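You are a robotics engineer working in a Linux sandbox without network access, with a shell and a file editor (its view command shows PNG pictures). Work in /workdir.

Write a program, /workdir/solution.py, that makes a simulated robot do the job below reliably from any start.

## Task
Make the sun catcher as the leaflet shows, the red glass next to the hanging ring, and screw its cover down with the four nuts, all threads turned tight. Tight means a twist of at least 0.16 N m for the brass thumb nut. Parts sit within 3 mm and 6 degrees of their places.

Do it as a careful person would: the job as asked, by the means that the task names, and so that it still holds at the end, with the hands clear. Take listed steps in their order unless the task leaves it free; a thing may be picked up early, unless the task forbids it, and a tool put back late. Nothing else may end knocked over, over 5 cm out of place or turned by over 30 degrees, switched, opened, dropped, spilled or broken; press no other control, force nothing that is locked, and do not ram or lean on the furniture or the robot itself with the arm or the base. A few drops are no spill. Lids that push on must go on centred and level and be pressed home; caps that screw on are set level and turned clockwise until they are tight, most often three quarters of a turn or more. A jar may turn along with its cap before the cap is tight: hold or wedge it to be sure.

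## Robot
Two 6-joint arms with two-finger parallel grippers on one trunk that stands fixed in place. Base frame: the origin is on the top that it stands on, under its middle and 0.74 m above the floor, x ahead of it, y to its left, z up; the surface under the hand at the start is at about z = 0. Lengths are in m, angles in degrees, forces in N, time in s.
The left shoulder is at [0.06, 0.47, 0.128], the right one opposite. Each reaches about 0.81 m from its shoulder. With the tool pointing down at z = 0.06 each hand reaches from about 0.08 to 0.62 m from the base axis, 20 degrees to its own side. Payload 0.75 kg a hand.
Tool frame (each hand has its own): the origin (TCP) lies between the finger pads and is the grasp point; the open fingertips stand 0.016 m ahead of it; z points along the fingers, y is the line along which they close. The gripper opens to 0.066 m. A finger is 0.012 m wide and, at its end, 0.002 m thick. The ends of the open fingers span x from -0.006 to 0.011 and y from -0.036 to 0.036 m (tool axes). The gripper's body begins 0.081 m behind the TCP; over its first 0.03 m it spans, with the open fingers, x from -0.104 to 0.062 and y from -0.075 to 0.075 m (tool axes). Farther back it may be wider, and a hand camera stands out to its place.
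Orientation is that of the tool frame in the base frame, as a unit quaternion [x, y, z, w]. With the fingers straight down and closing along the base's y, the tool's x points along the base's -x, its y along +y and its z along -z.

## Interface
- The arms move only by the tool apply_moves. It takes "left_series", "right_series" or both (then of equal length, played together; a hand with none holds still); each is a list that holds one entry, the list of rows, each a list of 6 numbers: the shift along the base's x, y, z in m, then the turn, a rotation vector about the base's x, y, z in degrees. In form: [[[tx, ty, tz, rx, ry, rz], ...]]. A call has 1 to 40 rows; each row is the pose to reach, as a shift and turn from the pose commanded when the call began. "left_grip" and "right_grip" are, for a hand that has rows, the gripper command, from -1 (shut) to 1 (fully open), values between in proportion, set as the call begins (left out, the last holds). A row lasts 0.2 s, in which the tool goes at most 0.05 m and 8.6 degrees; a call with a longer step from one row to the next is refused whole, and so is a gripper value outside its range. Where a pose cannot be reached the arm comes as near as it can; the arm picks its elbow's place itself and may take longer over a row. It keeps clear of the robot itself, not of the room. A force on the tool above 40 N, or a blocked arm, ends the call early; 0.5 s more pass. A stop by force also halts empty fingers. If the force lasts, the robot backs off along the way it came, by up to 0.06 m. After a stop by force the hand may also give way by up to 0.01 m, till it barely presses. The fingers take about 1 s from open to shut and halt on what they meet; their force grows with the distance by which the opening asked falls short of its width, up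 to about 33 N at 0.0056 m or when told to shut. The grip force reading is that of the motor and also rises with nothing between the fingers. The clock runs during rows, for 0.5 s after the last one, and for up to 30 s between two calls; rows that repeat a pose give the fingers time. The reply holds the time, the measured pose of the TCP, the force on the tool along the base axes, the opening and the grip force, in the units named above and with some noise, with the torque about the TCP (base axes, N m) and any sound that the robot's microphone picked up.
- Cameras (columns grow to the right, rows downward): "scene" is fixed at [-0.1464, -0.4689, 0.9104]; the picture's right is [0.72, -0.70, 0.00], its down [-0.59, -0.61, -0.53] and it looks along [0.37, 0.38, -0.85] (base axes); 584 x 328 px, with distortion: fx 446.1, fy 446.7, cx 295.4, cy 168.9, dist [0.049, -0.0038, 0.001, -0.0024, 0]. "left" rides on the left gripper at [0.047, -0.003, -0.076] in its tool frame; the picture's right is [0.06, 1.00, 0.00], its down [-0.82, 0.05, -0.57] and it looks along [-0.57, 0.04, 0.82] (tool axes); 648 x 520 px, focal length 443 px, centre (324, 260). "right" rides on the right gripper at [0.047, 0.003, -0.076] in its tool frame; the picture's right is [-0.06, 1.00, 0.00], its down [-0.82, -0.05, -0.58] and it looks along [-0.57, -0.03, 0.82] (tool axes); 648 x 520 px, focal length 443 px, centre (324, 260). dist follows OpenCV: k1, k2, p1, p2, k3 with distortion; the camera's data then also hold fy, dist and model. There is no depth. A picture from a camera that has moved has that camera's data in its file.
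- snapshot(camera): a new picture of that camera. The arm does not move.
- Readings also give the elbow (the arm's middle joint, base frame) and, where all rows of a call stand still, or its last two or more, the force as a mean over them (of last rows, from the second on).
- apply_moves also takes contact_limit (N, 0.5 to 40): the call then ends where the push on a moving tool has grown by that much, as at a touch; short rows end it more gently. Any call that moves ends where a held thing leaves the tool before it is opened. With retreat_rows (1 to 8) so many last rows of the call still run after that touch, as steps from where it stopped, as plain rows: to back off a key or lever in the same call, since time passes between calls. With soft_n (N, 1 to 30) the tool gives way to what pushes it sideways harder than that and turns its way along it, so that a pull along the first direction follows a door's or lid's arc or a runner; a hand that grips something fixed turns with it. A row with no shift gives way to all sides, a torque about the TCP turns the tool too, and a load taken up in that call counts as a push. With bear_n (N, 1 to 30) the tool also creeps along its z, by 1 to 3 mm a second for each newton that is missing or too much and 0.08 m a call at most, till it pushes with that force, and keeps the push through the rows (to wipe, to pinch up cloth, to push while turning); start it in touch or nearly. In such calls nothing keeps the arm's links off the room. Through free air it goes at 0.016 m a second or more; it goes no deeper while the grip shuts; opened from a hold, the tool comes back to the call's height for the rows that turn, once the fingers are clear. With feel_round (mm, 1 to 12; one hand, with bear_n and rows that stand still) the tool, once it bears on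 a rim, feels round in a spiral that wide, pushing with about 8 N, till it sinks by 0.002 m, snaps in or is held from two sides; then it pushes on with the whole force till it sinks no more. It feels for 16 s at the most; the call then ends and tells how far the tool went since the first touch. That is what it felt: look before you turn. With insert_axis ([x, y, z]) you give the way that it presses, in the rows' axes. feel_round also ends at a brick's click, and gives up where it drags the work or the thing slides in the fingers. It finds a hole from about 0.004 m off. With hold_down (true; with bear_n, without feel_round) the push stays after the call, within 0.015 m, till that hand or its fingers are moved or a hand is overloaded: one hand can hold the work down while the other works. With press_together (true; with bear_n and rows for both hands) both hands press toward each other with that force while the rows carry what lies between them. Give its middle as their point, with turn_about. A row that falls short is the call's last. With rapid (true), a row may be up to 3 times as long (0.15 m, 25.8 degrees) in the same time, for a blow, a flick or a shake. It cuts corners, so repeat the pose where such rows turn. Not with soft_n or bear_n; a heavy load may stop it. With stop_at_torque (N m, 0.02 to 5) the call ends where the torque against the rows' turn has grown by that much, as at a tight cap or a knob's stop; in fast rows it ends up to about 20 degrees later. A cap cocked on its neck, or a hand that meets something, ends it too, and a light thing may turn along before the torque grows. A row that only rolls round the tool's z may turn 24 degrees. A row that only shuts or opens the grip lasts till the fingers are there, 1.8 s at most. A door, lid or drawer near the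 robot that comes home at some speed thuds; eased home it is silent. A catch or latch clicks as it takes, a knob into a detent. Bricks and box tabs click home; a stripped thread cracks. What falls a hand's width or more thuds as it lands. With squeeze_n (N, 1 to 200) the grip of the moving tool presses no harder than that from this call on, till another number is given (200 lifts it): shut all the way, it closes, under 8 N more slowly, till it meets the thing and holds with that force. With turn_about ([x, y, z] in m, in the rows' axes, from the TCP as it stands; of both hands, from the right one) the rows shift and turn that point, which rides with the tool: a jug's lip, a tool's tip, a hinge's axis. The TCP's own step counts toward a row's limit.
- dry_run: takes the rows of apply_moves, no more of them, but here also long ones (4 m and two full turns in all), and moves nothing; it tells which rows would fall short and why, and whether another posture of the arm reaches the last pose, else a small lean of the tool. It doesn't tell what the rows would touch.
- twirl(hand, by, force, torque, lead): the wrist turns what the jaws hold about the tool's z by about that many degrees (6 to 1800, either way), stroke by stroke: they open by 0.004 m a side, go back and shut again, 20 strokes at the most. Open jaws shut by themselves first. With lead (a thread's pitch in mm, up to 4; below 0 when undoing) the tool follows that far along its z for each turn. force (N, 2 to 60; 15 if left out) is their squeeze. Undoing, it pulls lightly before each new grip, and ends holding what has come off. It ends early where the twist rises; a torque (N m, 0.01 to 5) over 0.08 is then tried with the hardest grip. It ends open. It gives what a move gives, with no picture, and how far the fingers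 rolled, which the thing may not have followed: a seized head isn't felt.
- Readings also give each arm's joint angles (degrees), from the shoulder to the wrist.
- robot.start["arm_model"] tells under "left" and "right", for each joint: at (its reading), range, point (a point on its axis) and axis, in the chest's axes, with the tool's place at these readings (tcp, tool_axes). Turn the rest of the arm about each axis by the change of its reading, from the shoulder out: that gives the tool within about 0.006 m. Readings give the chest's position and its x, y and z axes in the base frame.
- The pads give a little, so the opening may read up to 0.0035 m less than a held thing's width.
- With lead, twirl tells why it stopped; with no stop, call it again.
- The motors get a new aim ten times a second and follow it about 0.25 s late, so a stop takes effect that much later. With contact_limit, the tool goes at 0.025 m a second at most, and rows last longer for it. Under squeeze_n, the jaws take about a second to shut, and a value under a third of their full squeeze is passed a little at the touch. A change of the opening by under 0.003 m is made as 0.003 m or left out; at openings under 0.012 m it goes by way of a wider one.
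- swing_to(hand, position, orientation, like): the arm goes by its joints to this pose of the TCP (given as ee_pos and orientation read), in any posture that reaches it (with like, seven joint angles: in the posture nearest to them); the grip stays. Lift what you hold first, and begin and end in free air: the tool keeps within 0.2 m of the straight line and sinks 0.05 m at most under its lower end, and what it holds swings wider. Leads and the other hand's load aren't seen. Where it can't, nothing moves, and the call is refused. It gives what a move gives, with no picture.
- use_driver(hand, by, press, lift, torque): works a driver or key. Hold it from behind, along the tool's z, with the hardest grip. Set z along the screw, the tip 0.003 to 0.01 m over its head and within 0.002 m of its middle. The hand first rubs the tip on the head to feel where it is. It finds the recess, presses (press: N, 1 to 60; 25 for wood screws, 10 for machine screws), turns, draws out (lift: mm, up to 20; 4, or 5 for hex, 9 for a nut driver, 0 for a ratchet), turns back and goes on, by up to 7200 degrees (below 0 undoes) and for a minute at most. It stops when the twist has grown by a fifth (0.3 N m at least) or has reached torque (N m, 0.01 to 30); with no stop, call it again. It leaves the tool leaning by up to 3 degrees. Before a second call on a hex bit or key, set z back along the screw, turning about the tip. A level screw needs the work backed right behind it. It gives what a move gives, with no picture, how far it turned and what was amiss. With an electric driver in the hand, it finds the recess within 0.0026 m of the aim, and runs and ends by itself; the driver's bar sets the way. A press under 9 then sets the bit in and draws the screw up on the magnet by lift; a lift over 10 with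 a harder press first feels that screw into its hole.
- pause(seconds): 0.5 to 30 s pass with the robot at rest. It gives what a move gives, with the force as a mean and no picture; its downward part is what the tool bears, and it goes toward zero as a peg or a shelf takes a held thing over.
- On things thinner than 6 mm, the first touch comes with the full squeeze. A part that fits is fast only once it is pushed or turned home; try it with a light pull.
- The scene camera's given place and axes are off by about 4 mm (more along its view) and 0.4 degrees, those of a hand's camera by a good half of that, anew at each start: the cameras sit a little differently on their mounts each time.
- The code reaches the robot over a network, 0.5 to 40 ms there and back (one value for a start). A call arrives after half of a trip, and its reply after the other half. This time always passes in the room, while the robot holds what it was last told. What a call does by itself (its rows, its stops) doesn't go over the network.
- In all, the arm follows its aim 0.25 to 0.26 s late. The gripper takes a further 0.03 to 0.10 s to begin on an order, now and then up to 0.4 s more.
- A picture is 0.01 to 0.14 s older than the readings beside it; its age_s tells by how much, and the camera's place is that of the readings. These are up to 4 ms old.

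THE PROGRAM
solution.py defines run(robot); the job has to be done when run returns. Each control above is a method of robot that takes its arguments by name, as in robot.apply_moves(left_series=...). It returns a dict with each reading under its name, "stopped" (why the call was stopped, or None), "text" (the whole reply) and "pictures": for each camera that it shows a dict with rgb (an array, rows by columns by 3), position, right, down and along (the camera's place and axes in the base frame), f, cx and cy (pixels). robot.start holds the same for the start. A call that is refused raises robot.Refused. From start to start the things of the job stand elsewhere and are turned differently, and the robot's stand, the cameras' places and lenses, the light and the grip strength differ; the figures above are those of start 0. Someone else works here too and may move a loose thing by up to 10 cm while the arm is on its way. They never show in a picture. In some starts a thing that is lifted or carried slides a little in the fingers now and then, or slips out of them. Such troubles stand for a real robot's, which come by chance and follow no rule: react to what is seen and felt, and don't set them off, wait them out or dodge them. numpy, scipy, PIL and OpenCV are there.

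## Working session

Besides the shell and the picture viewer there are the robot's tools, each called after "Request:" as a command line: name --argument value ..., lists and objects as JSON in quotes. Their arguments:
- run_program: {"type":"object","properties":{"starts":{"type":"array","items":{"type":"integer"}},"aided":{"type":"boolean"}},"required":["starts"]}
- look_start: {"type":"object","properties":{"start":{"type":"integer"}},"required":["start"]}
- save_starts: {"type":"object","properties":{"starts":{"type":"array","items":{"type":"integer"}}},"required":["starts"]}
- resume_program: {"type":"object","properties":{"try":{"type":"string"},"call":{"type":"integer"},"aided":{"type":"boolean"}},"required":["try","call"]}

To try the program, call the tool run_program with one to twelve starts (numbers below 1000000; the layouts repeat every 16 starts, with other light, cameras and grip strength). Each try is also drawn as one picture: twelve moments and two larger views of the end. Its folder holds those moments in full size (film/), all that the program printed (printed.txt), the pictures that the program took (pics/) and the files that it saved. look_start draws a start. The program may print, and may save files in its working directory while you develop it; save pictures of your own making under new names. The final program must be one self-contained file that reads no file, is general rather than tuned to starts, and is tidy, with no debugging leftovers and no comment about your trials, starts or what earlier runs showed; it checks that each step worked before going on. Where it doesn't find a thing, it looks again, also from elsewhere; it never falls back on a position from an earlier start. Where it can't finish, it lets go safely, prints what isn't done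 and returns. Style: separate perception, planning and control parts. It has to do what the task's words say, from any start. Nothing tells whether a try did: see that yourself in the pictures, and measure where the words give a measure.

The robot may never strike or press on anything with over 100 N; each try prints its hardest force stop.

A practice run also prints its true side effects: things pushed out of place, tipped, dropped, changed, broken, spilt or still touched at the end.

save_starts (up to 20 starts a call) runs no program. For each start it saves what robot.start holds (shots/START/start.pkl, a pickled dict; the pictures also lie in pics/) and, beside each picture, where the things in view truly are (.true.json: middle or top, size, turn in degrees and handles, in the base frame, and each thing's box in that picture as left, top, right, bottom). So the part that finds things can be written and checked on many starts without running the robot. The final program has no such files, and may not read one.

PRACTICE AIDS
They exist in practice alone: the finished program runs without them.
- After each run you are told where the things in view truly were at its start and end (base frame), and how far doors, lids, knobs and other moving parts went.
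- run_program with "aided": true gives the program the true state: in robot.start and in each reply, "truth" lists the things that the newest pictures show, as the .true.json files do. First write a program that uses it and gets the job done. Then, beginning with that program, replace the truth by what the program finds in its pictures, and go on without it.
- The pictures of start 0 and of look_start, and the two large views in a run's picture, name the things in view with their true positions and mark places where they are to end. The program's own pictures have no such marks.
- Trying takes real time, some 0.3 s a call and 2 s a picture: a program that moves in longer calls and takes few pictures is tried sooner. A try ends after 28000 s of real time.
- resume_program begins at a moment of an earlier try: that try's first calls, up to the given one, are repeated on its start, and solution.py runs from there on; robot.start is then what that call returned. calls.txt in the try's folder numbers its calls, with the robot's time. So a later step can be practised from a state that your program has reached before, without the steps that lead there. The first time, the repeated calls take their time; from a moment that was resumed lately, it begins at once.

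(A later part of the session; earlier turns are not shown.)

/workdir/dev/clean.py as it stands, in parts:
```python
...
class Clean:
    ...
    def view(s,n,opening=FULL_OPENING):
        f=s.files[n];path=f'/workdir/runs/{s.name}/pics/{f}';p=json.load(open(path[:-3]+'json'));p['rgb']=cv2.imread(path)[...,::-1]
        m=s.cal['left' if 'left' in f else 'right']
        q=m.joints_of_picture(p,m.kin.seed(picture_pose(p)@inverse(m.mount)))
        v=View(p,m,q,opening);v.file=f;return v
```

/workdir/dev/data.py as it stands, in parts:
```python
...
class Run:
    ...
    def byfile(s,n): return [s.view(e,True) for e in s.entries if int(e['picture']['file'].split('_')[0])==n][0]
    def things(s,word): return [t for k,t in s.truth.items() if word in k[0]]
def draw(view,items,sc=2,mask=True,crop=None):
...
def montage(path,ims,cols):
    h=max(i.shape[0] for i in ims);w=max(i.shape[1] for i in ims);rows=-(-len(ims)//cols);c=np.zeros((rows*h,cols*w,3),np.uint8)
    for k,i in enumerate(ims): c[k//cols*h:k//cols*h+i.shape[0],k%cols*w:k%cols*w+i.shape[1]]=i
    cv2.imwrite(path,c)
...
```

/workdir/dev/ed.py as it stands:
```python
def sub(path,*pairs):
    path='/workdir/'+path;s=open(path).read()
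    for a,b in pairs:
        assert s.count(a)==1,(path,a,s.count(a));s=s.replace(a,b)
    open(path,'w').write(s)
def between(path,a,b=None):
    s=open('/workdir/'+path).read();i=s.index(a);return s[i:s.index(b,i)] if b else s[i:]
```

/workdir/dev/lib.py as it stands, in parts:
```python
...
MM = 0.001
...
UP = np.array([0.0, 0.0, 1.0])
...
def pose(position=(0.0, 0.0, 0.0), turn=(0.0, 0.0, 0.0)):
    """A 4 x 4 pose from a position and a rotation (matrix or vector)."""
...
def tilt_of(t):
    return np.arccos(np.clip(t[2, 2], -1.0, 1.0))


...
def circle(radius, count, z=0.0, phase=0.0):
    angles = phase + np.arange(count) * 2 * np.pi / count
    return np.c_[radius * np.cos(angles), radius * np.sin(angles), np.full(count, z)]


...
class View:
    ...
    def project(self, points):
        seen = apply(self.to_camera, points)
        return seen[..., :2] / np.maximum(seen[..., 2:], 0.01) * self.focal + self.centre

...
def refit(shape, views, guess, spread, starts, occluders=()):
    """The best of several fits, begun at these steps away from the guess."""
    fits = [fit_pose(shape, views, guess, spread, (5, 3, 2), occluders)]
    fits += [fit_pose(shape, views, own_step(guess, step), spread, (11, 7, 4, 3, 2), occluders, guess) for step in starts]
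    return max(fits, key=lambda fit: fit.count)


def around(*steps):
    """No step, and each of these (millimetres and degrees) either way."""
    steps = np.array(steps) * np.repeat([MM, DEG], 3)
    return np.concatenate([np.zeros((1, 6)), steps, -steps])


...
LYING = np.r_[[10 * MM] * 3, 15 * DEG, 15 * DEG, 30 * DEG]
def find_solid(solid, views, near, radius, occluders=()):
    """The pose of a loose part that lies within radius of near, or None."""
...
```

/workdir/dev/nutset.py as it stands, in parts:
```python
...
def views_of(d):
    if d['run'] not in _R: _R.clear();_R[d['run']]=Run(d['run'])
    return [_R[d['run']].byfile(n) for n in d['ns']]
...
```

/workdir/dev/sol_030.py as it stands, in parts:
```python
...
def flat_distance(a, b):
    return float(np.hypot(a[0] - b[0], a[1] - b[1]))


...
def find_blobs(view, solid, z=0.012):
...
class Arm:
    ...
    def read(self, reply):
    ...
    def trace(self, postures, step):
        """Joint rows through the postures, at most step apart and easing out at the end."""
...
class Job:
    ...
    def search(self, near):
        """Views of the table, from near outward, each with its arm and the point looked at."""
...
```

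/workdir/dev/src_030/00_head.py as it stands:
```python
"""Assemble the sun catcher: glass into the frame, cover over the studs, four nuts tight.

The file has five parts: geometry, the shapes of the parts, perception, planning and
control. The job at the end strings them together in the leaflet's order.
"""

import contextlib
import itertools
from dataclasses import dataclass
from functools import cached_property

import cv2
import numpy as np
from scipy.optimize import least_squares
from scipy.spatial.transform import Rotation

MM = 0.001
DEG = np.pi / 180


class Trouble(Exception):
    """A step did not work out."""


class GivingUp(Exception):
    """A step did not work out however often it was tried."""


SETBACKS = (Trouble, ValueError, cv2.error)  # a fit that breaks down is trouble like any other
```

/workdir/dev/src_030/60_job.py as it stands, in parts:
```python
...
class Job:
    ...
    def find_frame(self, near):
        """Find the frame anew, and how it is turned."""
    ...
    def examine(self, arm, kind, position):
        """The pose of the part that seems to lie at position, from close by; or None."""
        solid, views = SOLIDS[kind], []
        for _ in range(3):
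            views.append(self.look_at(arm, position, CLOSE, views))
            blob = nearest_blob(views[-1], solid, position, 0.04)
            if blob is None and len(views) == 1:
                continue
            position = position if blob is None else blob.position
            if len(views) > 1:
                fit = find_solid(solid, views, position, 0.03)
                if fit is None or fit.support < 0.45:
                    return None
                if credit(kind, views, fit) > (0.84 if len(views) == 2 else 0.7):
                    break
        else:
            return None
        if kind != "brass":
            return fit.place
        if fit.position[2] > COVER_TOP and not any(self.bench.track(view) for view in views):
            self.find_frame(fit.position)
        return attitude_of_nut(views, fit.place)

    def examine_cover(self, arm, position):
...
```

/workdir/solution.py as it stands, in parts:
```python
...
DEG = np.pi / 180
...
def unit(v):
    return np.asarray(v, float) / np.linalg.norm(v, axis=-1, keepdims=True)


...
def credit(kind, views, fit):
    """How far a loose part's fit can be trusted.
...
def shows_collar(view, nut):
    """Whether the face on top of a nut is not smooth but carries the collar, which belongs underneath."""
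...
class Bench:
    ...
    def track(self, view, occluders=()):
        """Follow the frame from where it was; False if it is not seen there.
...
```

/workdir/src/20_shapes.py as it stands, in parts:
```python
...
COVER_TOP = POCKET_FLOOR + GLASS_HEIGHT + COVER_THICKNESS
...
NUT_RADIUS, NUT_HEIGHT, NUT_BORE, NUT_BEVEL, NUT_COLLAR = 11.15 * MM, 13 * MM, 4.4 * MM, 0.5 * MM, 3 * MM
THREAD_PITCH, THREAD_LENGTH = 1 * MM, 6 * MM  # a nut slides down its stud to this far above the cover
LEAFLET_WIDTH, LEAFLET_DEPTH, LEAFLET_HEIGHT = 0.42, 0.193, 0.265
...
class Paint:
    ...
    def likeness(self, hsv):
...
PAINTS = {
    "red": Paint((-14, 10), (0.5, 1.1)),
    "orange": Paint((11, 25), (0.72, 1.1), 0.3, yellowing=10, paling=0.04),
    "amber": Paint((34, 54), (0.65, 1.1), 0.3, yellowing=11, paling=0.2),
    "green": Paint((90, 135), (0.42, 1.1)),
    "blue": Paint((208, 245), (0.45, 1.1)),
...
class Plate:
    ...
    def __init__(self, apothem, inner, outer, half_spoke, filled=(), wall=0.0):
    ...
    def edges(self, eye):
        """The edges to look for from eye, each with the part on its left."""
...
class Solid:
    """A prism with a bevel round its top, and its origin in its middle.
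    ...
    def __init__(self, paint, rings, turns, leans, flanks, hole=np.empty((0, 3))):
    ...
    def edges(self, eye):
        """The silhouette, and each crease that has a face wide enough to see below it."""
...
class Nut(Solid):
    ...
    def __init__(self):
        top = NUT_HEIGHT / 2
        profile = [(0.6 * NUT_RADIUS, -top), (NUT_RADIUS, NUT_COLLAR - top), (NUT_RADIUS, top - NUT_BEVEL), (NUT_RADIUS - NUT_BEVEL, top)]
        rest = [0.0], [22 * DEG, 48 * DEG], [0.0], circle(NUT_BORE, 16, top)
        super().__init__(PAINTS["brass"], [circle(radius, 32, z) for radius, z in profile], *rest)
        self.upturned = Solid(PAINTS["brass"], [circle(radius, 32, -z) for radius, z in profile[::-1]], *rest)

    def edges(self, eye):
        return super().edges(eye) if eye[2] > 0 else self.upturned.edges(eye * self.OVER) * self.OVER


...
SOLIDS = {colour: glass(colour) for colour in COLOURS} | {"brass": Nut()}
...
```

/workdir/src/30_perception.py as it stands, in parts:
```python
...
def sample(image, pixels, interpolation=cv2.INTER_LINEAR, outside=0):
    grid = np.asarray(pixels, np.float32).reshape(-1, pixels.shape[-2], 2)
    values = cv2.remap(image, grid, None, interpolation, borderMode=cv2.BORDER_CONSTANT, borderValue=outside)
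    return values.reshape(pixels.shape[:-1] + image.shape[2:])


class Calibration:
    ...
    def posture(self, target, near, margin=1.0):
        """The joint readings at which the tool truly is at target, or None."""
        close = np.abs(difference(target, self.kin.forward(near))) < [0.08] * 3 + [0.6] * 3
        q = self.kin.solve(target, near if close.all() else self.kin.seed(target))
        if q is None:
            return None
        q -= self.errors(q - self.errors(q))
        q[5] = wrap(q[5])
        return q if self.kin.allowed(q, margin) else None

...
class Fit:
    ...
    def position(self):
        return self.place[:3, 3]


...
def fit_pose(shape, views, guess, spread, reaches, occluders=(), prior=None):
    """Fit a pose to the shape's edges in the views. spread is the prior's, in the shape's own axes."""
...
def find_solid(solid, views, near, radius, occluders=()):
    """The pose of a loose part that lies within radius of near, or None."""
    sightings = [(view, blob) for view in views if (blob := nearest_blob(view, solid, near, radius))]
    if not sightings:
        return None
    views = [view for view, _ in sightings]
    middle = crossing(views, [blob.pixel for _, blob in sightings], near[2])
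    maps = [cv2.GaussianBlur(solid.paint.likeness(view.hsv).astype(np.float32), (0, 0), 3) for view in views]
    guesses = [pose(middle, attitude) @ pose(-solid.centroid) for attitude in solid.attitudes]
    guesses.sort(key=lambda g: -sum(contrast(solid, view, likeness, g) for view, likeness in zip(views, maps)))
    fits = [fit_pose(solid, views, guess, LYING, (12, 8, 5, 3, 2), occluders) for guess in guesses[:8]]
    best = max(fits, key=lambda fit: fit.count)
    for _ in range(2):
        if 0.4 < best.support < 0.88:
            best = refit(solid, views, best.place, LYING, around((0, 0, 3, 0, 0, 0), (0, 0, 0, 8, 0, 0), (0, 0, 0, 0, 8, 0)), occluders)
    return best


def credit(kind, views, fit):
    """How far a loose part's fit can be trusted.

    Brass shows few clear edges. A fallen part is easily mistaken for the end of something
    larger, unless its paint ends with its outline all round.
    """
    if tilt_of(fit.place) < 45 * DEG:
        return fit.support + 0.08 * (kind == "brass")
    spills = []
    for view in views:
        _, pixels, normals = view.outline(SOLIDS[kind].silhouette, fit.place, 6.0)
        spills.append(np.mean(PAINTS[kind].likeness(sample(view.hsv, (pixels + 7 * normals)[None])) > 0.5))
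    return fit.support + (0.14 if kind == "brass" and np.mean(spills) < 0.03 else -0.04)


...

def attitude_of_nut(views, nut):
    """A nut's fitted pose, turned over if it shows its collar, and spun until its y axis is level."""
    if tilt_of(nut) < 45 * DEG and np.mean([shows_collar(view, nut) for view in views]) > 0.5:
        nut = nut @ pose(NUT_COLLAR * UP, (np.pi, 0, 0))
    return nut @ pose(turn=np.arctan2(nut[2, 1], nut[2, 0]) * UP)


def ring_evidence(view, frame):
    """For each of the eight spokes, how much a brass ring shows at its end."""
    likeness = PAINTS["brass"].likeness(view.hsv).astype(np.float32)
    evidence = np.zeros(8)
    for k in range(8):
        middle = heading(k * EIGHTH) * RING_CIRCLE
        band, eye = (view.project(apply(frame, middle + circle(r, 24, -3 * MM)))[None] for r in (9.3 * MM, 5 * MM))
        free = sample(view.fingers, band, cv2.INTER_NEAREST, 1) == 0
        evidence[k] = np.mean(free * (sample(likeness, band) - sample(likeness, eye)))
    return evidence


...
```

```bash
cd /workdir && cat > /tmp/collar.py <<'EOF'
import sys;sys.path.insert(0,'/workdir/dev')
from nutset import *
from clean import Clean
S=SOLIDS['brass'];D=pickle.load(open('/workdir/dev/nutset.pkl','rb'))
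cases=[]
for d in D:
    if (d['run'],d['ns'][0]) in [('021_start10',557),('024_start12',184),('024_start12',191),('024_start2',203),('028_start46',704),('028_start46',608)]:
        cases.append((views_of(d),d['pos']))
C=Clean('030_start208')
cases+=[([C.view(n) for n in ns],np.array([.269,.294,.012])) for ns in[(859,863),(926,929)]]
fits=[find_solid(S,vs,p,.03) for vs,p in cases];print([round(f.support,2) for f in fits])
top=NUT_HEIGHT/2;ims=[]
for cr,bore,h in [(6.7,4.4,3),(7.2,4.4,3),(7.6,4.4,3),(6.3,4.4,3),(7.2,3.8,3),(7.2,3.3,3),(7.2,4.8,3),(7.2,4.4,2.5),(7.2,4.4,3.5)]:
    profile=[(cr*MM,-top),(NUT_RADIUS,h*MM-top),(NUT_RADIUS,top-NUT_BEVEL),(NUT_RADIUS-NUT_BEVEL,top)]
    S.upturned=Solid(PAINTS['brass'],[circle(r,32,-z) for r,z in profile[::-1]],[0.],[],[0.],circle(bore*MM,16,top))
    gs=[refit(S,vs,f.place@pose(NUT_COLLAR*UP,(np.pi,0,0)),LYING,around((0,0,3,0,0,0))) for (vs,p),f in zip(cases,fits)]
    print(cr,bore,h,[round(g.support,2) for g in gs],round(np.mean([g.support for g in gs]),3))
    if not ims: ims=[draw(vs[0],[(S,g.place)],3,False,(vs[0].project(g.position),45)) for (vs,p),g in zip(cases,gs)]
montage('/tmp/m.png',ims,4)
EOF
python /tmp/collar.py
```

```text
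[np.float64(0.83), np.float64(0.86), np.float64(0.88), np.float64(0.84), np.float64(0.97), np.float64(0.81), np.float64(0.73), np.float64(0.68)]
6.7 4.4 3 [np.float64(0.86), np.float64(0.83), np.float64(0.88), np.float64(0.81), np.float64(0.66), np.float64(0.58), np.float64(0.87), np.float64(0.83)] 0.79
7.2 4.4 3 [np.float64(0.88), np.float64(0.87), np.float64(0.89), np.float64(0.83), np.float64(0.64), np.float64(0.64), np.float64(0.79), np.float64(0.84)] 0.798
7.6 4.4 3 [np.float64(0.86), np.float64(0.74), np.float64(0.74), np.float64(0.77), np.float64(0.66), np.float64(0.49), np.float64(0.79), np.float64(0.77)] 0.729
6.3 4.4 3 [np.float64(0.93), np.float64(0.82), np.float64(0.88), np.float64(0.86), np.float64(0.66), np.float64(0.6), np.float64(0.81), np.float64(0.84)] 0.801
7.2 3.8 3 [np.float64(0.83), np.float64(0.86), np.float64(0.87), np.float64(0.85), np.float64(0.64), np.float64(0.71), np.float64(0.85), np.float64(0.78)] 0.8
7.2 3.3 3 [np.float64(0.89), np.float64(0.94), np.float64(0.89), np.float64(0.87), np.float64(0.7), np.float64(0.78), np.float64(0.88), np.float64(0.8)] 0.844
7.2 4.8 3 [np.float64(0.75), np.float64(0.82), np.float64(0.82), np.float64(0.76), np.float64(0.57), np.float64(0.58), np.float64(0.78), np.float64(0.78)] 0.734
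7.2 4.4 2.5 [np.float64(0.88), np.float64(0.86), np.float64(0.85), np.float64(0.87), np.float64(0.63), np.float64(0.54), np.float64(0.82), np.float64(0.81)] 0.782
7.2 4.4 3.5 [np.float64(0.83), np.float64(0.86), np.float64(0.87), np.float64(0.85), np.float64(0.65), np.float64(0.57), np.float64(0.8), np.float64(0.81)] 0.781
```

View /tmp/m.png

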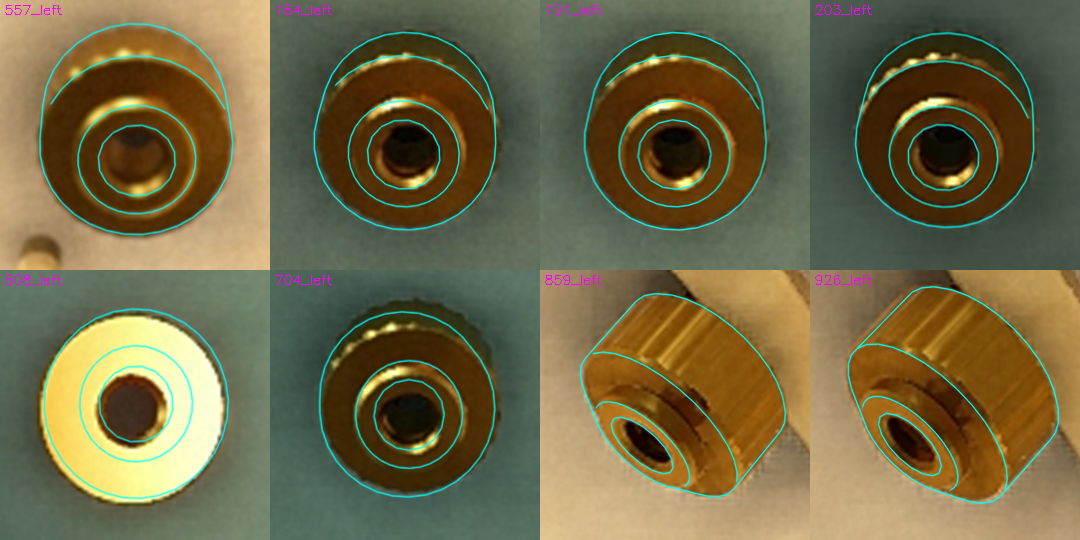

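```bash
cd /workdir && python - <<'EOF'
import sys;sys.path.insert(0,'/workdir/dev')
from ed import *
sub('src/20_shapes.py',
('''        profile = [(0.6 * NUT_RADIUS, -top), (NUT_RADIUS, NUT_COLLAR - top), (NUT_RADIUS, top - NUT_BEVEL), (NUT_RADIUS - NUT_BEVEL, top)]
        rest = [0.0], [22 * DEG, 48 * DEG], [0.0], circle(NUT_BORE, 16, top)
        super().__init__(PAINTS["brass"], [circle(radius, 32, z) for radius, z in profile], *rest)
        self.upturned = Solid(PAINTS["brass"], [circle(radius, 32, -z) for radius, z in profile[::-1]], *rest)
''','''        profile = [(COLLAR_RADIUS, -top), (NUT_RADIUS, NUT_COLLAR - top), (NUT_RADIUS, top - NUT_BEVEL), (NUT_RADIUS - NUT_BEVEL, top)]
        rings = [circle(radius, 32, z) for radius, z in profile]
        super().__init__(PAINTS["brass"], rings, [0.0], [22 * DEG, 48 * DEG], [0.0], circle(NUT_BORE, 16, top))
        self.upturned = Solid(self.paint, [ring * [1, 1, -1] for ring in rings[::-1]], [], [], [], circle(COLLAR_BORE, 16, top))
'''),
('THREAD_PITCH, THREAD_LENGTH =','COLLAR_RADIUS, COLLAR_BORE = 6.9 * MM, 3.3 * MM\nTHREAD_PITCH, THREAD_LENGTH ='))
EOF
python dev/build.py && cp dev/sol_030.py solution.py && cat > /tmp/ev.py <<'EOF'
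import sys;sys.path.insert(0,'/workdir/dev')
from nutset import *
cv2.setNumThreads(1)
S=SOLIDS['brass'];D=pickle.load(open('/workdir/dev/nutset.pkl','rb'));k=int(sys.argv[1]);out=[]
D=D[:len(D)//2] if k==0 else D[len(D)//2:]
for d in D:
    vs=views_of(d);near=np.r_[d['pos'][:2],max(d['pos'][2],.012)]
    f=find_solid(S,vs,near,.03)
    if f is None: out.append(dict(d,f=None));continue
    g=refit(S,vs,f.place@pose(NUT_COLLAR*UP,(np.pi,0,0)),LYING,around((0,0,3,0,0,0)))
    out.append(dict(d,f=f,g=g,votes=[(bool(shows_collar(v,f.place)),np.arccos(unit(v.eye-f.position)@f.place[:3,2])/DEG) for v in vs],cf=credit('brass',vs,f),cg=credit('brass',vs,g)))
pickle.dump(out,open(f'/tmp/ev{k}.pkl','wb'))
EOF
export OMP_NUM_THREADS=1 OPENBLAS_NUM_THREADS=1; time (python /tmp/ev.py 0 & python /tmp/ev.py 1; wait)
```

```text
real	1m10.567s
user	2m16.736s
sys	0m1.175s
```

```bash
cd /workdir && cat > /tmp/ev2.py <<'EOF'
import sys;sys.path.insert(0,'/workdir/dev')
from nutset import *
E=sum((pickle.load(open(f'/tmp/ev{k}.pkl','rb')) for k in(0,1)),[])
up=[e for e in E if e['truth'] and (e['truth']['tilt'] or 0)<10 and e['f']]
d=np.array([e['g'].support-e['f'].support for e in up]);print('upright',len(up),'over-fit support diff pct',np.percentile(d,[0,5,50,95,99,100]))
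def show(e): print(e['run'],e['ns'],e['truth'] and e['truth']['tilt'],'old',e['tilt'],e['support'],'| f %.0f s%.2f n%d c%.2f | g %.0f s%.2f n%d c%.2f'%(tilt_of(e['f'].place)/DEG,e['f'].support,e['f'].count,e['cf'],tilt_of(e['g'].place)/DEG,e['g'].support,e['g'].count,e['cg']),' '.join('%s%.0f'%('CT'[not a],b) for a,b in e['votes']))
print('-- upright, odd')
for e in up:
    if e['g'].support>e['f'].support-.03 or tilt_of(e['f'].place)>8*DEG or any(a for a,b in e['votes']) or e['f'].support<e['support']-.06: show(e)
print('-- none found',[(e['run'],e['ns']) for e in E if e['truth'] and not e['f']])
print('-- tilted')
for e in E:
    if e['truth'] and (e['truth']['tilt'] or 0)>=10 and e['f']: show(e)
print('-- no truth')
for e in E:
    if not e['truth'] and e['f'] and max(e['cf'],e['cg'])>.62: show(e)
EOF
python /tmp/ev2.py | sed 's/_start/_/'
```

```text
upright 320 over-fit support diff pct [-0.36 -0.33 -0.29 -0.23 -0.2   0.06]
-- upright, odd
021_15 [835, 838] 0 old 26 0.7 | f 25 s0.72 n126 c0.80 | g 161 s0.46 n108 c0.60 T11 T10
021_15 [1078, 1081] 0 old 2 0.88 | f 106 s0.39 n86 c0.53 | g 72 s0.44 n87 c0.58 T122 T127
021_15 [1120, 1123] 0 old 8 0.7 | f 14 s0.68 n123 c0.76 | g 165 s0.43 n107 c0.57 T8 T15
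023_8 [156, 159] 0 old 96 0.54 | f 95 s0.44 n72 c0.58 | g 84 s0.43 n77 c0.57 T94 T51
025_8 [683, 686] 0 old 95 0.53 | f 85 s0.44 n78 c0.58 | g 94 s0.49 n63 c0.63 T84 T128
028_46 [608, 611] 0 old 2 0.99 | f 3 s0.99 n78 c1.07 | g 178 s0.69 n129 c0.83 C2 T43
-- none found []
-- tilted
021_10 [557, 560] 180 old 3 0.84 | f 3 s0.82 n148 c0.90 | g 178 s0.86 n200 c1.00 C25 C24
021_10 [571, 574] 180 old 3 0.82 | f 3 s0.81 n145 c0.89 | g 178 s0.85 n195 c0.99 C25 C24
021_10 [665, 668] 41 old 41 0.85 | f 41 s0.87 n152 c0.95 | g 140 s0.61 n128 c0.75 T34 T54
021_9 [465, 468] 22 old 24 0.92 | f 24 s0.92 n142 c1.00 | g 157 s0.59 n123 c0.73 T21 T3
024_1 [151, 154] 90 old 90 0.79 | f 90 s0.79 n101 c0.93 | g 90 s0.55 n90 c0.51 T74 T93
024_1 [151, 154, 158] 90 old 89 0.77 | f 89 s0.76 n157 c0.90 | g 93 s0.62 n136 c0.58 T74 T93 T68
024_1 [163, 166] 90 old 89 0.78 | f 89 s0.74 n94 c0.88 | g 96 s0.58 n76 c0.72 T73 T93
024_1 [163, 166, 169] 90 old 89 0.74 | f 89 s0.75 n154 c0.89 | g 90 s0.53 n135 c0.67 T72 T93 T69
024_1 [174, 177] 90 old 89 0.76 | f 89 s0.74 n95 c0.88 | g 92 s0.59 n77 c0.73 T73 T92
024_1 [174, 177, 181] 90 old 89 0.75 | f 89 s0.75 n154 c0.89 | g 92 s0.58 n128 c0.72 T73 T92 T69
024_1 [185, 188] 90 old 89 0.77 | f 90 s0.75 n94 c0.89 | g 87 s0.48 n78 c0.62 T73 T93
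024_1 [185, 188, 192] 90 old 89 0.75 | f 89 s0.75 n152 c0.89 | g 92 s0.60 n131 c0.74 T73 T92 T69
024_12 [156, 159] 90 old 85 0.66 | f 91 s0.81 n136 c0.95 | g 87 s0.63 n97 c0.77 T107 T113
024_12 [156, 159, 163] 90 old 90 0.83 | f 91 s0.77 n193 c0.91 | g 89 s0.60 n140 c0.56 T106 T113 T83
024_12 [184, 188] 180 old 2 0.86 | f 2 s0.86 n142 c0.94 | g 178 s0.92 n198 c1.06 C20 C20
024_12 [191, 194] 180 old 2 0.87 | f 2 s0.89 n147 c0.97 | g 178 s0.94 n202 c1.08 C20 C19
024_12 [215, 218] 90 old 89 0.83 | f 89 s0.86 n105 c1.00 | g 88 s0.56 n92 c0.70 T92 T72
024_12 [215, 218, 222] 90 old 89 0.88 | f 89 s0.81 n170 c0.95 | g 91 s0.63 n130 c0.59 T92 T72 T110
024_12 [226, 230] 90 old 90 0.88 | f 89 s0.85 n103 c0.99 | g 88 s0.53 n88 c0.67 T92 T72
024_12 [234, 237] 90 old 89 0.65 | f 87 s0.83 n107 c0.97 | g 90 s0.66 n83 c0.80 T92 T108
024_12 [234, 237, 241] 90 old 89 0.88 | f 88 s0.82 n169 c0.96 | g 89 s0.55 n136 c0.69 T92 T109 T71
024_14 [158, 161] 90 old 87 0.63 | f 91 s0.71 n122 c0.85 | g 91 s0.49 n84 c0.63 T85 T107
024_14 [158, 161, 165] 90 old 92 0.86 | f 91 s0.80 n171 c0.94 | g 89 s0.62 n137 c0.58 T86 T108 T69
024_14 [170, 173] 90 old 91 0.78 | f 90 s0.69 n119 c0.83 | g 92 s0.52 n89 c0.66 T85 T106
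024_14 [170, 173, 176] 90 old 91 0.85 | f 91 s0.76 n194 c0.90 | g 86 s0.66 n142 c0.80 T85 T107 T68
024_14 [181, 184] 90 old 92 0.87 | f 92 s0.87 n111 c1.01 | g 89 s0.53 n91 c0.49 T86 T70
024_14 [181, 184, 188] 90 old 91 0.74 | f 91 s0.71 n183 c0.85 | g 88 s0.66 n143 c0.62 T85 T69 C107
024_14 [245, 248] 90 old 91 0.89 | f 91 s0.89 n112 c1.03 | g 85 s0.71 n93 c0.85 T87 T69
024_14 [252, 256] 90 old 90 0.88 | f 90 s0.62 n109 c0.76 | g 102 s0.47 n82 c0.43 T85 T106
024_2 [176, 179] 90 old 91 0.86 | f 91 s0.86 n138 c1.00 | g 88 s0.64 n109 c0.78 T70 T75
024_2 [176, 179, 182] 90 old 90 0.79 | f 89 s0.78 n189 c0.92 | g 88 s0.60 n128 c0.74 T68 T73 T84
024_2 [235, 239] 90 old 89 0.8 | f 89 s0.81 n100 c0.95 | g 87 s0.55 n89 c0.69 T92 T73
024_2 [235, 239, 242] 90 old 89 0.86 | f 89 s0.78 n161 c0.92 | g 91 s0.61 n124 c0.75 C93 T73 T111
024_2 [246, 250] 90 old 86 0.6 | f 89 s0.64 n100 c0.78 | g 91 s0.67 n107 c0.81 T96 T111
024_2 [246, 250, 253] 90 old 89 0.87 | f 89 s0.73 n175 c0.87 | g 91 s0.59 n143 c0.73 T94 T110 T72
024_2 [257, 260] 90 old 87 0.64 | f 87 s0.80 n102 c0.94 | g 95 s0.62 n80 c0.77 C92 T108
024_2 [257, 260, 264] 90 old 89 0.86 | f 89 s0.81 n166 c0.95 | g 88 s0.57 n138 c0.71 C93 T110 T72
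025_10 [824, 827] 42 old 41 0.86 | f 42 s0.86 n149 c0.94 | g 139 s0.60 n126 c0.74 T34 T55
025_15 [655, 658] 90 old 90 0.61 | f 90 s0.59 n103 c0.73 | g 85 s0.58 n78 c0.72 T77 T84
025_15 [655, 658, 661] 90 old 89 0.62 | f 89 s0.63 n164 c0.77 | g 91 s0.51 n131 c0.65 T76 T84 T72
025_15 [699, 702] 90 old 92 0.72 | f 91 s0.70 n85 c0.84 | g 85 s0.58 n73 c0.72 T71 T88
025_15 [699, 702, 705] 90 old 89 0.66 | f 89 s0.61 n149 c0.75 | g 87 s0.56 n118 c0.70 T69 T85 T73
025_15 [966, 969] 90 old 92 0.76 | f 92 s0.77 n93 c0.91 | g 88 s0.61 n79 c0.57 T71 T87
025_15 [966, 969, 972] 90 old 89 0.7 | f 91 s0.71 n145 c0.85 | g 88 s0.58 n123 c0.54 T70 T87 T74
025_15 [1087, 1090] 90 old 94 0.56 | f 91 s0.45 n63 c0.41 | g 77 s0.42 n60 c0.38 T99 T83
025_15 [1087, 1090, 1093] 90 old 95 0.4 | f 82 s0.39 n100 c0.35 | g 99 s0.43 n113 c0.39 T104 T99 T85
025_15 [1173, 1176] 90 old 92 0.87 | f 92 s0.83 n100 c0.97 | g 85 s0.66 n81 c0.80 T69 T87
025_15 [1173, 1176, 1179] 90 old 91 0.74 | f 91 s0.76 n154 c0.90 | g 85 s0.60 n124 c0.74 T69 T87 T75
025_15 [1202, 1205] 90 old 90 0.77 | f 89 s0.65 n110 c0.79 | g 89 s0.52 n87 c0.66 T80 T99
025_15 [1202, 1205, 1208] 90 old 89 0.78 | f 89 s0.69 n171 c0.83 | g 88 s0.51 n127 c0.65 T80 T99 T72
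025_16 [787, 790] 24 old 24 0.89 | f 24 s0.91 n143 c0.99 | g 154 s0.65 n120 c0.79 T27 T67
026_32 [825, 828] 25 old 25 0.88 | f 25 s0.88 n143 c0.96 | g 156 s0.59 n115 c0.73 T28 T68
026_42 [749, 752] 43 old 42 0.92 | f 42 s0.92 n159 c1.00 | g 139 s0.70 n145 c0.84 T34 T54
028_32 [835, 838] 24 old 24 0.9 | f 24 s0.90 n146 c0.98 | g 158 s0.61 n118 c0.75 T25 T67
028_46 [630, 634] 90 old 89 0.7 | f 89 s0.71 n115 c0.85 | g 92 s0.61 n101 c0.75 T69 T84
028_46 [655, 658] 90 old 84 0.55 | f 88 s0.79 n99 c0.93 | g 89 s0.67 n82 c0.81 T108 T87
028_46 [655, 658, 661] 90 old 93 0.64 | f 88 s0.78 n164 c0.92 | g 96 s0.55 n130 c0.51 T109 T87 T108
028_46 [704, 707] 180 old 2 0.84 | f 26 s0.71 n99 c0.79 | g 170 s0.70 n137 c0.84 C11 C12
028_46 [726, 729] 90 old 89 0.91 | f 93 s0.61 n101 c0.75 | g 86 s0.50 n84 c0.64 T97 T114
028_48 [813, 816] 24 old 24 0.91 | f 24 s0.90 n145 c0.98 | g 157 s0.65 n126 c0.79 T27 T67
029_49 [815, 818] 24 old 22 0.91 | f 22 s0.92 n173 c1.00 | g 157 s0.57 n143 c0.71 T10 T31
-- no truth
021_11 [665, 668] None old 24 0.46 | f 42 s0.56 n90 c0.64 | g 137 s0.43 n85 c0.57 C25 C45
021_15 [687, 690] None old 22 0.57 | f 23 s0.56 n89 c0.64 | g 158 s0.51 n95 c0.65 C49 C38
024_2 [203, 207] None old 2 0.86 | f 2 s0.85 n139 c0.93 | g 178 s0.90 n191 c1.04 C21 C20
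024_2 [210, 213] None old 2 0.85 | f 2 s0.85 n137 c0.93 | g 178 s0.88 n189 c1.02 C20 C20
025_10 [1195, 1198] None old 23 0.69 | f 23 s0.67 n101 c0.75 | g 162 s0.55 n112 c0.51 C10 C12
025_10 [1195, 1198, 1201] None old 19 0.63 | f 19 s0.63 n149 c0.71 | g 161 s0.51 n163 c0.47 C11 C10 C29
025_10 [1211, 1214] None old 30 0.61 | f 32 s0.66 n107 c0.74 | g 150 s0.52 n113 c0.48 C12 C32
025_10 [1211, 1214, 1217] None old 31 0.63 | f 30 s0.59 n149 c0.67 | g 151 s0.48 n157 c0.44 C10 C30 C20
025_10 [1231, 1234] None old 40 0.57 | f 39 s0.58 n107 c0.66 | g 139 s0.49 n111 c0.45 C46 C23
025_16 [561, 564] None old 95 0.7 | f 95 s0.69 n60 c0.65 | g 96 s0.57 n99 c0.53 T106 T84
025_16 [561, 564, 567] None old 95 0.7 | f 95 s0.69 n60 c0.65 | g 96 s0.49 n124 c0.45 T106 T84 T115
028_46 [681, 684] None old 23 0.83 | f 23 s0.81 n108 c0.89 | g 169 s0.68 n133 c0.82 C11 C9
```

```bash
cd /workdir && cat > /tmp/v.py <<'EOF'
import sys;sys.path.insert(0,'/workdir/dev')
from nutset import *
E=sum((pickle.load(open(f'/tmp/ev{k}.pkl','rb')) for k in(0,1)),[]);S=SOLIDS['brass'];ims=[]
for e in E:
    if (e['run'],e['ns'][0],len(e['ns'])) in [('025_start10',1195,2),('023_start8',156,2),('025_start8',683,2),('021_start15',1078,2),('028_start46',704,2),('028_start46',726,2),('028_start46',681,2),('025_start15',699,2),('021_start15',835,2)]:
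        ims+=[draw(v,[(S,e['f'].place)],2,True,(v.project(e['f'].position),75)) for v in views_of(e)]
montage('/tmp/m.png',ims,6)
EOF
python /tmp/v.py
```

```text
(no output)
```

View /tmp/m.png

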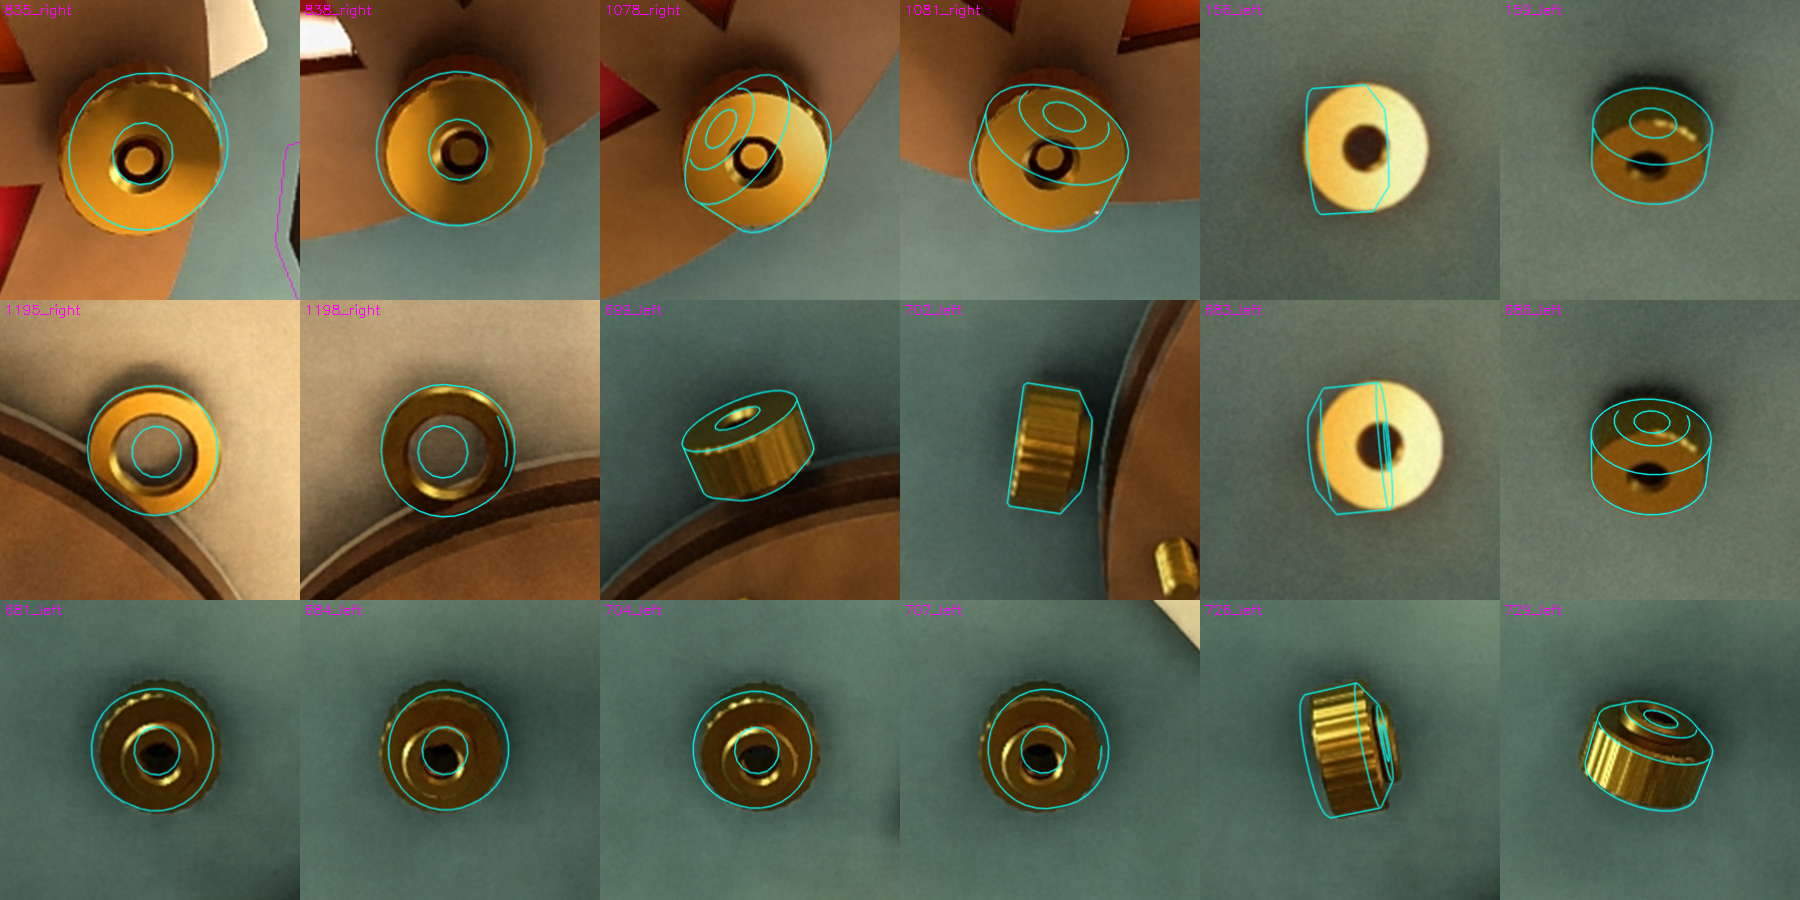

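```bash
cd /workdir && python - <<'EOF'
import sys;sys.path.insert(0,'/workdir/dev')
from ed import *
sub('src/20_shapes.py',
('''        return super().edges(eye) if eye[2] > 0 else self.upturned.edges(eye * self.OVER) * self.OVER
''','''        return super().edges(eye) if unit(eye)[2] > -0.45 else self.upturned.edges(eye * self.OVER) * self.OVER
'''))
sub('src/30_perception.py',
('''    fits = [fit_pose(solid, views, guess, LYING, (12, 8, 5, 3, 2), occluders) for guess in guesses[:8]]
''','''    upright = next(guess for guess in guesses if tilt_of(guess) < DEG)
    fits = [fit_pose(solid, views, guess, LYING, (12, 8, 5, 3, 2), occluders) for guess in [upright] + guesses[:8]]
'''),
('''    larger, unless its paint ends with its outline all round.
''','''    larger, unless its paint ends or pales at its outline all round.
'''),
('''        spills.append(np.mean(PAINTS[kind].likeness(sample(view.hsv, (pixels + 7 * normals)[None])) > 0.5))
''','''        inside, outside = sample(view.hsv, np.stack([pixels - 7 * normals, pixels + 7 * normals]))
        spills.append(np.mean((PAINTS[kind].likeness(outside) > 0.5) & (outside[:, 1] > np.median(inside[:, 1]) - 0.15)))
'''),
(between('src/30_perception.py','def attitude_of_nut(','def ring_evidence('),
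'''def attitude_of_nut(views, fit):
    """A nut's fit, turned over if the face taken for the smooth one carries the collar, and spun until its y axis is level."""
    over = refit(SOLIDS["brass"], views, fit.place @ pose(NUT_COLLAR * UP, (np.pi, 0, 0)), LYING, around((0, 0, 3, 0, 0, 0)))
    collars = [shows_collar(view, fit.place) for view in views if unit(view.eye - fit.position) @ fit.place[:3, 2] > 0.55]
    if over.support > fit.support + 0.04 or sum(collars) > len(collars) / 2 and over.support > fit.support - 0.16:
        fit = over
    return replace(fit, place=fit.place @ pose(turn=np.arctan2(fit.place[2, 1], fit.place[2, 0]) * UP))


'''))
sub('src/00_head.py',('from dataclasses import dataclass','from dataclasses import dataclass, replace'))
sub('src/60_job.py',
('''                    return None
                if credit(''','''                    return None
                if kind == "brass":
                    fit = attitude_of_nut(views, fit)
                if credit('''),
('''        if kind != "brass":
            return fit.place
        if fit.position[2] > COVER_TOP and not any(self.bench.track(view) for view in views):
            self.find_frame(fit.position)
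        return attitude_of_nut(views, fit.place)
''','''        if kind == "brass" and fit.position[2] > COVER_TOP and not any(self.bench.track(view) for view in views):
            self.find_frame(fit.position)
        return fit.place
'''))
EOF
python dev/build.py && cp dev/sol_030.py solution.py && cat > /tmp/ev.py <<'EOF'
import sys;sys.path.insert(0,'/workdir/dev')
from nutset import *
cv2.setNumThreads(1)
S=SOLIDS['brass'];D=pickle.load(open('/workdir/dev/nutset.pkl','rb'));k=int(sys.argv[1]);out=[]
D=D[:len(D)//2] if k==0 else D[len(D)//2:]
for d in D:
    vs=views_of(d);near=np.r_[d['pos'][:2],max(d['pos'][2],.012)]
    f=find_solid(S,vs,near,.03)
    if f is None or f.support<.45: out.append(dict(d,f=None));continue
    g=attitude_of_nut(vs,f)
    out.append(dict(d,f=g,c=credit('brass',vs,g)))
pickle.dump(out,open(f'/tmp/ev{k}.pkl','wb'))
EOF
cat > /tmp/ev2.py <<'EOF'
import sys;sys.path.insert(0,'/workdir/dev')
from nutset import *
E=sum((pickle.load(open(f'/tmp/ev{k}.pkl','rb')) for k in(0,1)),[])
def show(e): print(e['run'],e['ns'],e['truth'] and e['truth']['tilt'],'old',e['tilt'],e['support'],e['accepted'],'| %.0f s%.2f c%.2f'%(tilt_of(e['f'].place)/DEG,e['f'].support,e['c']),ok(e))
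ok=lambda e:bool(e['f']) and e['c']>(0.84 if len(e['ns'])==2 else .7)
T=[e for e in E if e['truth']]
print('true',len(T),'accepted',sum(map(ok,T)),'old',sum(e['accepted'] for e in T))
print('-- none',[(e['run'],e['ns']) for e in T if not e['f']])
print('-- wrong tilt or rejected')
for e in T:
    if e['f'] and (abs(tilt_of(e['f'].place)/DEG-(e['truth']['tilt'] or 0))>7 or not ok(e)): show(e)
print('-- no truth')
for e in E:
    if not e['truth'] and e['f'] and e['c']>.62: show(e)
from clean import Clean
C=Clean('030_start208');p=np.array([.269,.294,.012]);S=SOLIDS['brass']
for ns in[(859,863),(926,929),(859,863,929),(863,929)]:
    vs=[C.view(n) for n in ns];f=attitude_of_nut(vs,find_solid(S,vs,p,.03))
    print(ns,f.position*1e3,tilt_of(f.place)/DEG,f.support,credit('brass',vs,f))
EOF
export OMP_NUM_THREADS=1 OPENBLAS_NUM_THREADS=1; (python /tmp/ev.py 0 & python /tmp/ev.py 1; wait); python /tmp/ev2.py | sed 's/_start/_/'
```

```text
true 381 accepted 371 old 292
-- none [('025_15', [1087, 1090, 1093])]
-- wrong tilt or rejected
021_15 [835, 838] 0 old 26 0.7 False | 25 s0.72 c0.80 False
021_15 [902, 905] 0 old 6 0.75 False | 7 s0.76 c0.84 False
021_15 [1011, 1014] 0 old 9 0.75 False | 8 s0.77 c0.85 True
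021_15 [1120, 1123] 0 old 8 0.7 False | 14 s0.68 c0.76 False
024_12 [234, 237] 90 old 89 0.65 False | 88 s0.64 c0.78 False
024_2 [257, 260] 90 old 87 0.64 False | 99 s0.63 c0.77 False
025_15 [655, 658] 90 old 90 0.61 False | 85 s0.69 c0.65 False
025_15 [966, 969] 90 old 92 0.76 False | 88 s0.73 c0.69 False
025_15 [1087, 1090] 90 old 94 0.56 False | 97 s0.45 c0.41 False
028_46 [704, 707] 180 old 2 0.84 True | 170 s0.70 c0.84 True
028_46 [726, 729] 90 old 89 0.91 True | 98 s0.65 c0.79 False
-- no truth
021_15 [687, 690] None old 22 0.57 False | 158 s0.51 c0.65 False
024_2 [203, 207] None old 2 0.86 True | 178 s0.90 c1.04 True
024_2 [210, 213] None old 2 0.85 True | 178 s0.88 c1.02 True
025_10 [1195, 1198] None old 23 0.69 False | 162 s0.55 c0.69 False
025_10 [1195, 1198, 1201] None old 19 0.63 True | 161 s0.51 c0.65 False
025_10 [1211, 1214] None old 30 0.61 False | 150 s0.52 c0.66 False
025_10 [1231, 1234] None old 40 0.57 False | 139 s0.49 c0.63 False
025_16 [561, 564] None old 95 0.7 False | 95 s0.69 c0.65 False
025_16 [561, 564, 567] None old 95 0.7 False | 95 s0.69 c0.65 False
028_46 [681, 684] None old 23 0.83 True | 169 s0.68 c0.82 False
(859, 863) [267.53 292.54  20.05] 135.48610183450208 0.8669950738916257 1.0069950738916256
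(926, 929) [267.2  292.16  19.53] 135.56768375468621 0.9256756756756757 1.0656756756756756
(859, 863, 929) [267.33 292.48  20.24] 135.31090950689037 0.8779527559055118 1.0179527559055117
(863, 929) [267.25 292.43  19.87] 135.54136359616726 0.85625 0.99625
```

```bash
cd /workdir && cat > /tmp/rg.py <<'EOF'
import sys;sys.path.insert(0,'/workdir/dev')
from data import *
import sol_030 as O,re,collections
cv2.setNumThreads(1)
for name in sys.argv[1:]:
    R=Run(name);L=open(f'/workdir/runs/{name}/trace.txt').read().split('\n');n=0;bad=[]
    for l in L:
        m=re.search(r'examine [LR] (\w+) \(',l)
        if m: kind=m[1]
        m=re.search(r'find_solid ((?:#\d+ )+)-> fit\(\[(-?\d+) (-?\d+) (-?\d+) y(-?\d+) t(\d+)\] s([\d.]+)',l)
        if m and kind!='brass':
            vs=[R.byfile(int(x[1:])) for x in m[1].split()];p=np.array([int(m[2]),int(m[3]),12])*MM
            a=O.find_solid(O.SOLIDS[kind],vs,p,.03);b=find_solid(SOLIDS[kind],vs,p,.03);n+=1
            if a and (not b or np.linalg.norm(a.position-b.position)>.7*MM or abs(a.support-b.support)>.05): bad.append((kind,m[1],round(a.support,2),b and round(b.support,2),b and round(np.linalg.norm(a.position-b.position)*1e3,1)))
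    extra=collections.Counter();old=collections.Counter()
    F=R.things('frame')[0]['centre'] if R.things('frame') else None
    for e in R.entries[::4]:
        if e['opening']<.06 or not e['truth']: continue
        v=R.view(e,True)
        for kind,S in SOLIDS.items():
            A=[b for b in O.find_blobs(v,O.SOLIDS[kind]) if b.doubt<1];B=[b for b in find_blobs(v,S) if b.doubt<1]
            for b in B:
                if b.position[0]>.47: continue
                onf=flat_distance(b.position,np.array(F))<.13
                true=any(flat_distance(b.position,np.array(t['centre']))<.03 and {'brass':'nut','amber':'sun'}.get(kind,kind) in t['name'] for t in e['truth'])
                key=kind[:2]+('T' if true else 'f' if onf else 'X')
                (old if any(np.allclose(a.pixel,b.pixel) for a in A) else extra)[key]+=1
    print(name,n,bad,'\n  old',dict(sorted(old.items())),'\n  new',dict(sorted(extra.items())),flush=True)
EOF
export OMP_NUM_THREADS=1 OPENBLAS_NUM_THREADS=1; (python /tmp/rg.py 028_start32 028_start35 028_start36 028_start44 028_start45 > /tmp/a.txt & python /tmp/rg.py 028_start46 028_start47 028_start48 028_start50 028_start51 > /tmp/b.txt; wait); cat /tmp/a.txt /tmp/b.txt | sed "s/np.float64//g; s/'//g"
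```

```text
028_start32 11 [] 
  old {amT: 2, blT: 4, brT: 3, brX: 6, brf: 4, grT: 6, orT: 9, reT: 5} 
  new {}
028_start35 18 [] 
  old {amT: 1, blT: 3, blX: 1, brT: 3, brX: 4, brf: 8, grT: 5, grX: 1, orT: 6, orX: 1, reT: 6, reX: 1} 
  new {brX: 1, orT: 1}
028_start36 10 [] 
  old {amT: 1, amX: 1, blT: 5, brT: 7, brX: 5, brf: 8, grT: 8, orT: 6, reT: 4} 
  new {brX: 1, brf: 2, reT: 1}
028_start44 12 [] 
  old {amT: 1, amX: 2, blT: 5, blX: 2, brT: 7, brX: 4, brf: 3, grT: 8, grX: 2, orT: 4, orX: 4, reT: 1, reX: 2} 
  new {brX: 4}
028_start45 11 [] 
  old {amT: 1, blT: 7, brT: 7, brX: 5, brf: 8, grT: 8, orT: 7, reT: 4, reX: 1} 
  new {brT: 1, brX: 2, brf: 4}
028_start46 9 [] 
  old {amT: 2, blT: 3, brT: 5, brX: 2, brf: 2, grT: 8, orT: 8, orX: 1, reT: 4} 
  new {brX: 1, brf: 5}
028_start47 11 [] 
  old {amT: 3, blT: 6, brT: 5, brX: 7, brf: 3, grT: 7, grX: 1, orT: 9, orf: 1, reT: 5} 
  new {}
028_start48 11 [] 
  old {amT: 1, blT: 7, brT: 7, brX: 8, brf: 10, grT: 7, orT: 12, reT: 4} 
  new {brX: 3, brf: 2}
028_start50 11 [] 
  old {amT: 2, blT: 5, brT: 7, brX: 4, brf: 5, grT: 7, orT: 10, reT: 4} 
  new {}
028_start51 13 [] 
  old {amT: 2, blT: 7, brT: 2, brX: 6, brf: 4, grT: 9, orT: 8, orX: 1, orf: 1, reT: 6} 
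  new {orT: 4}
```

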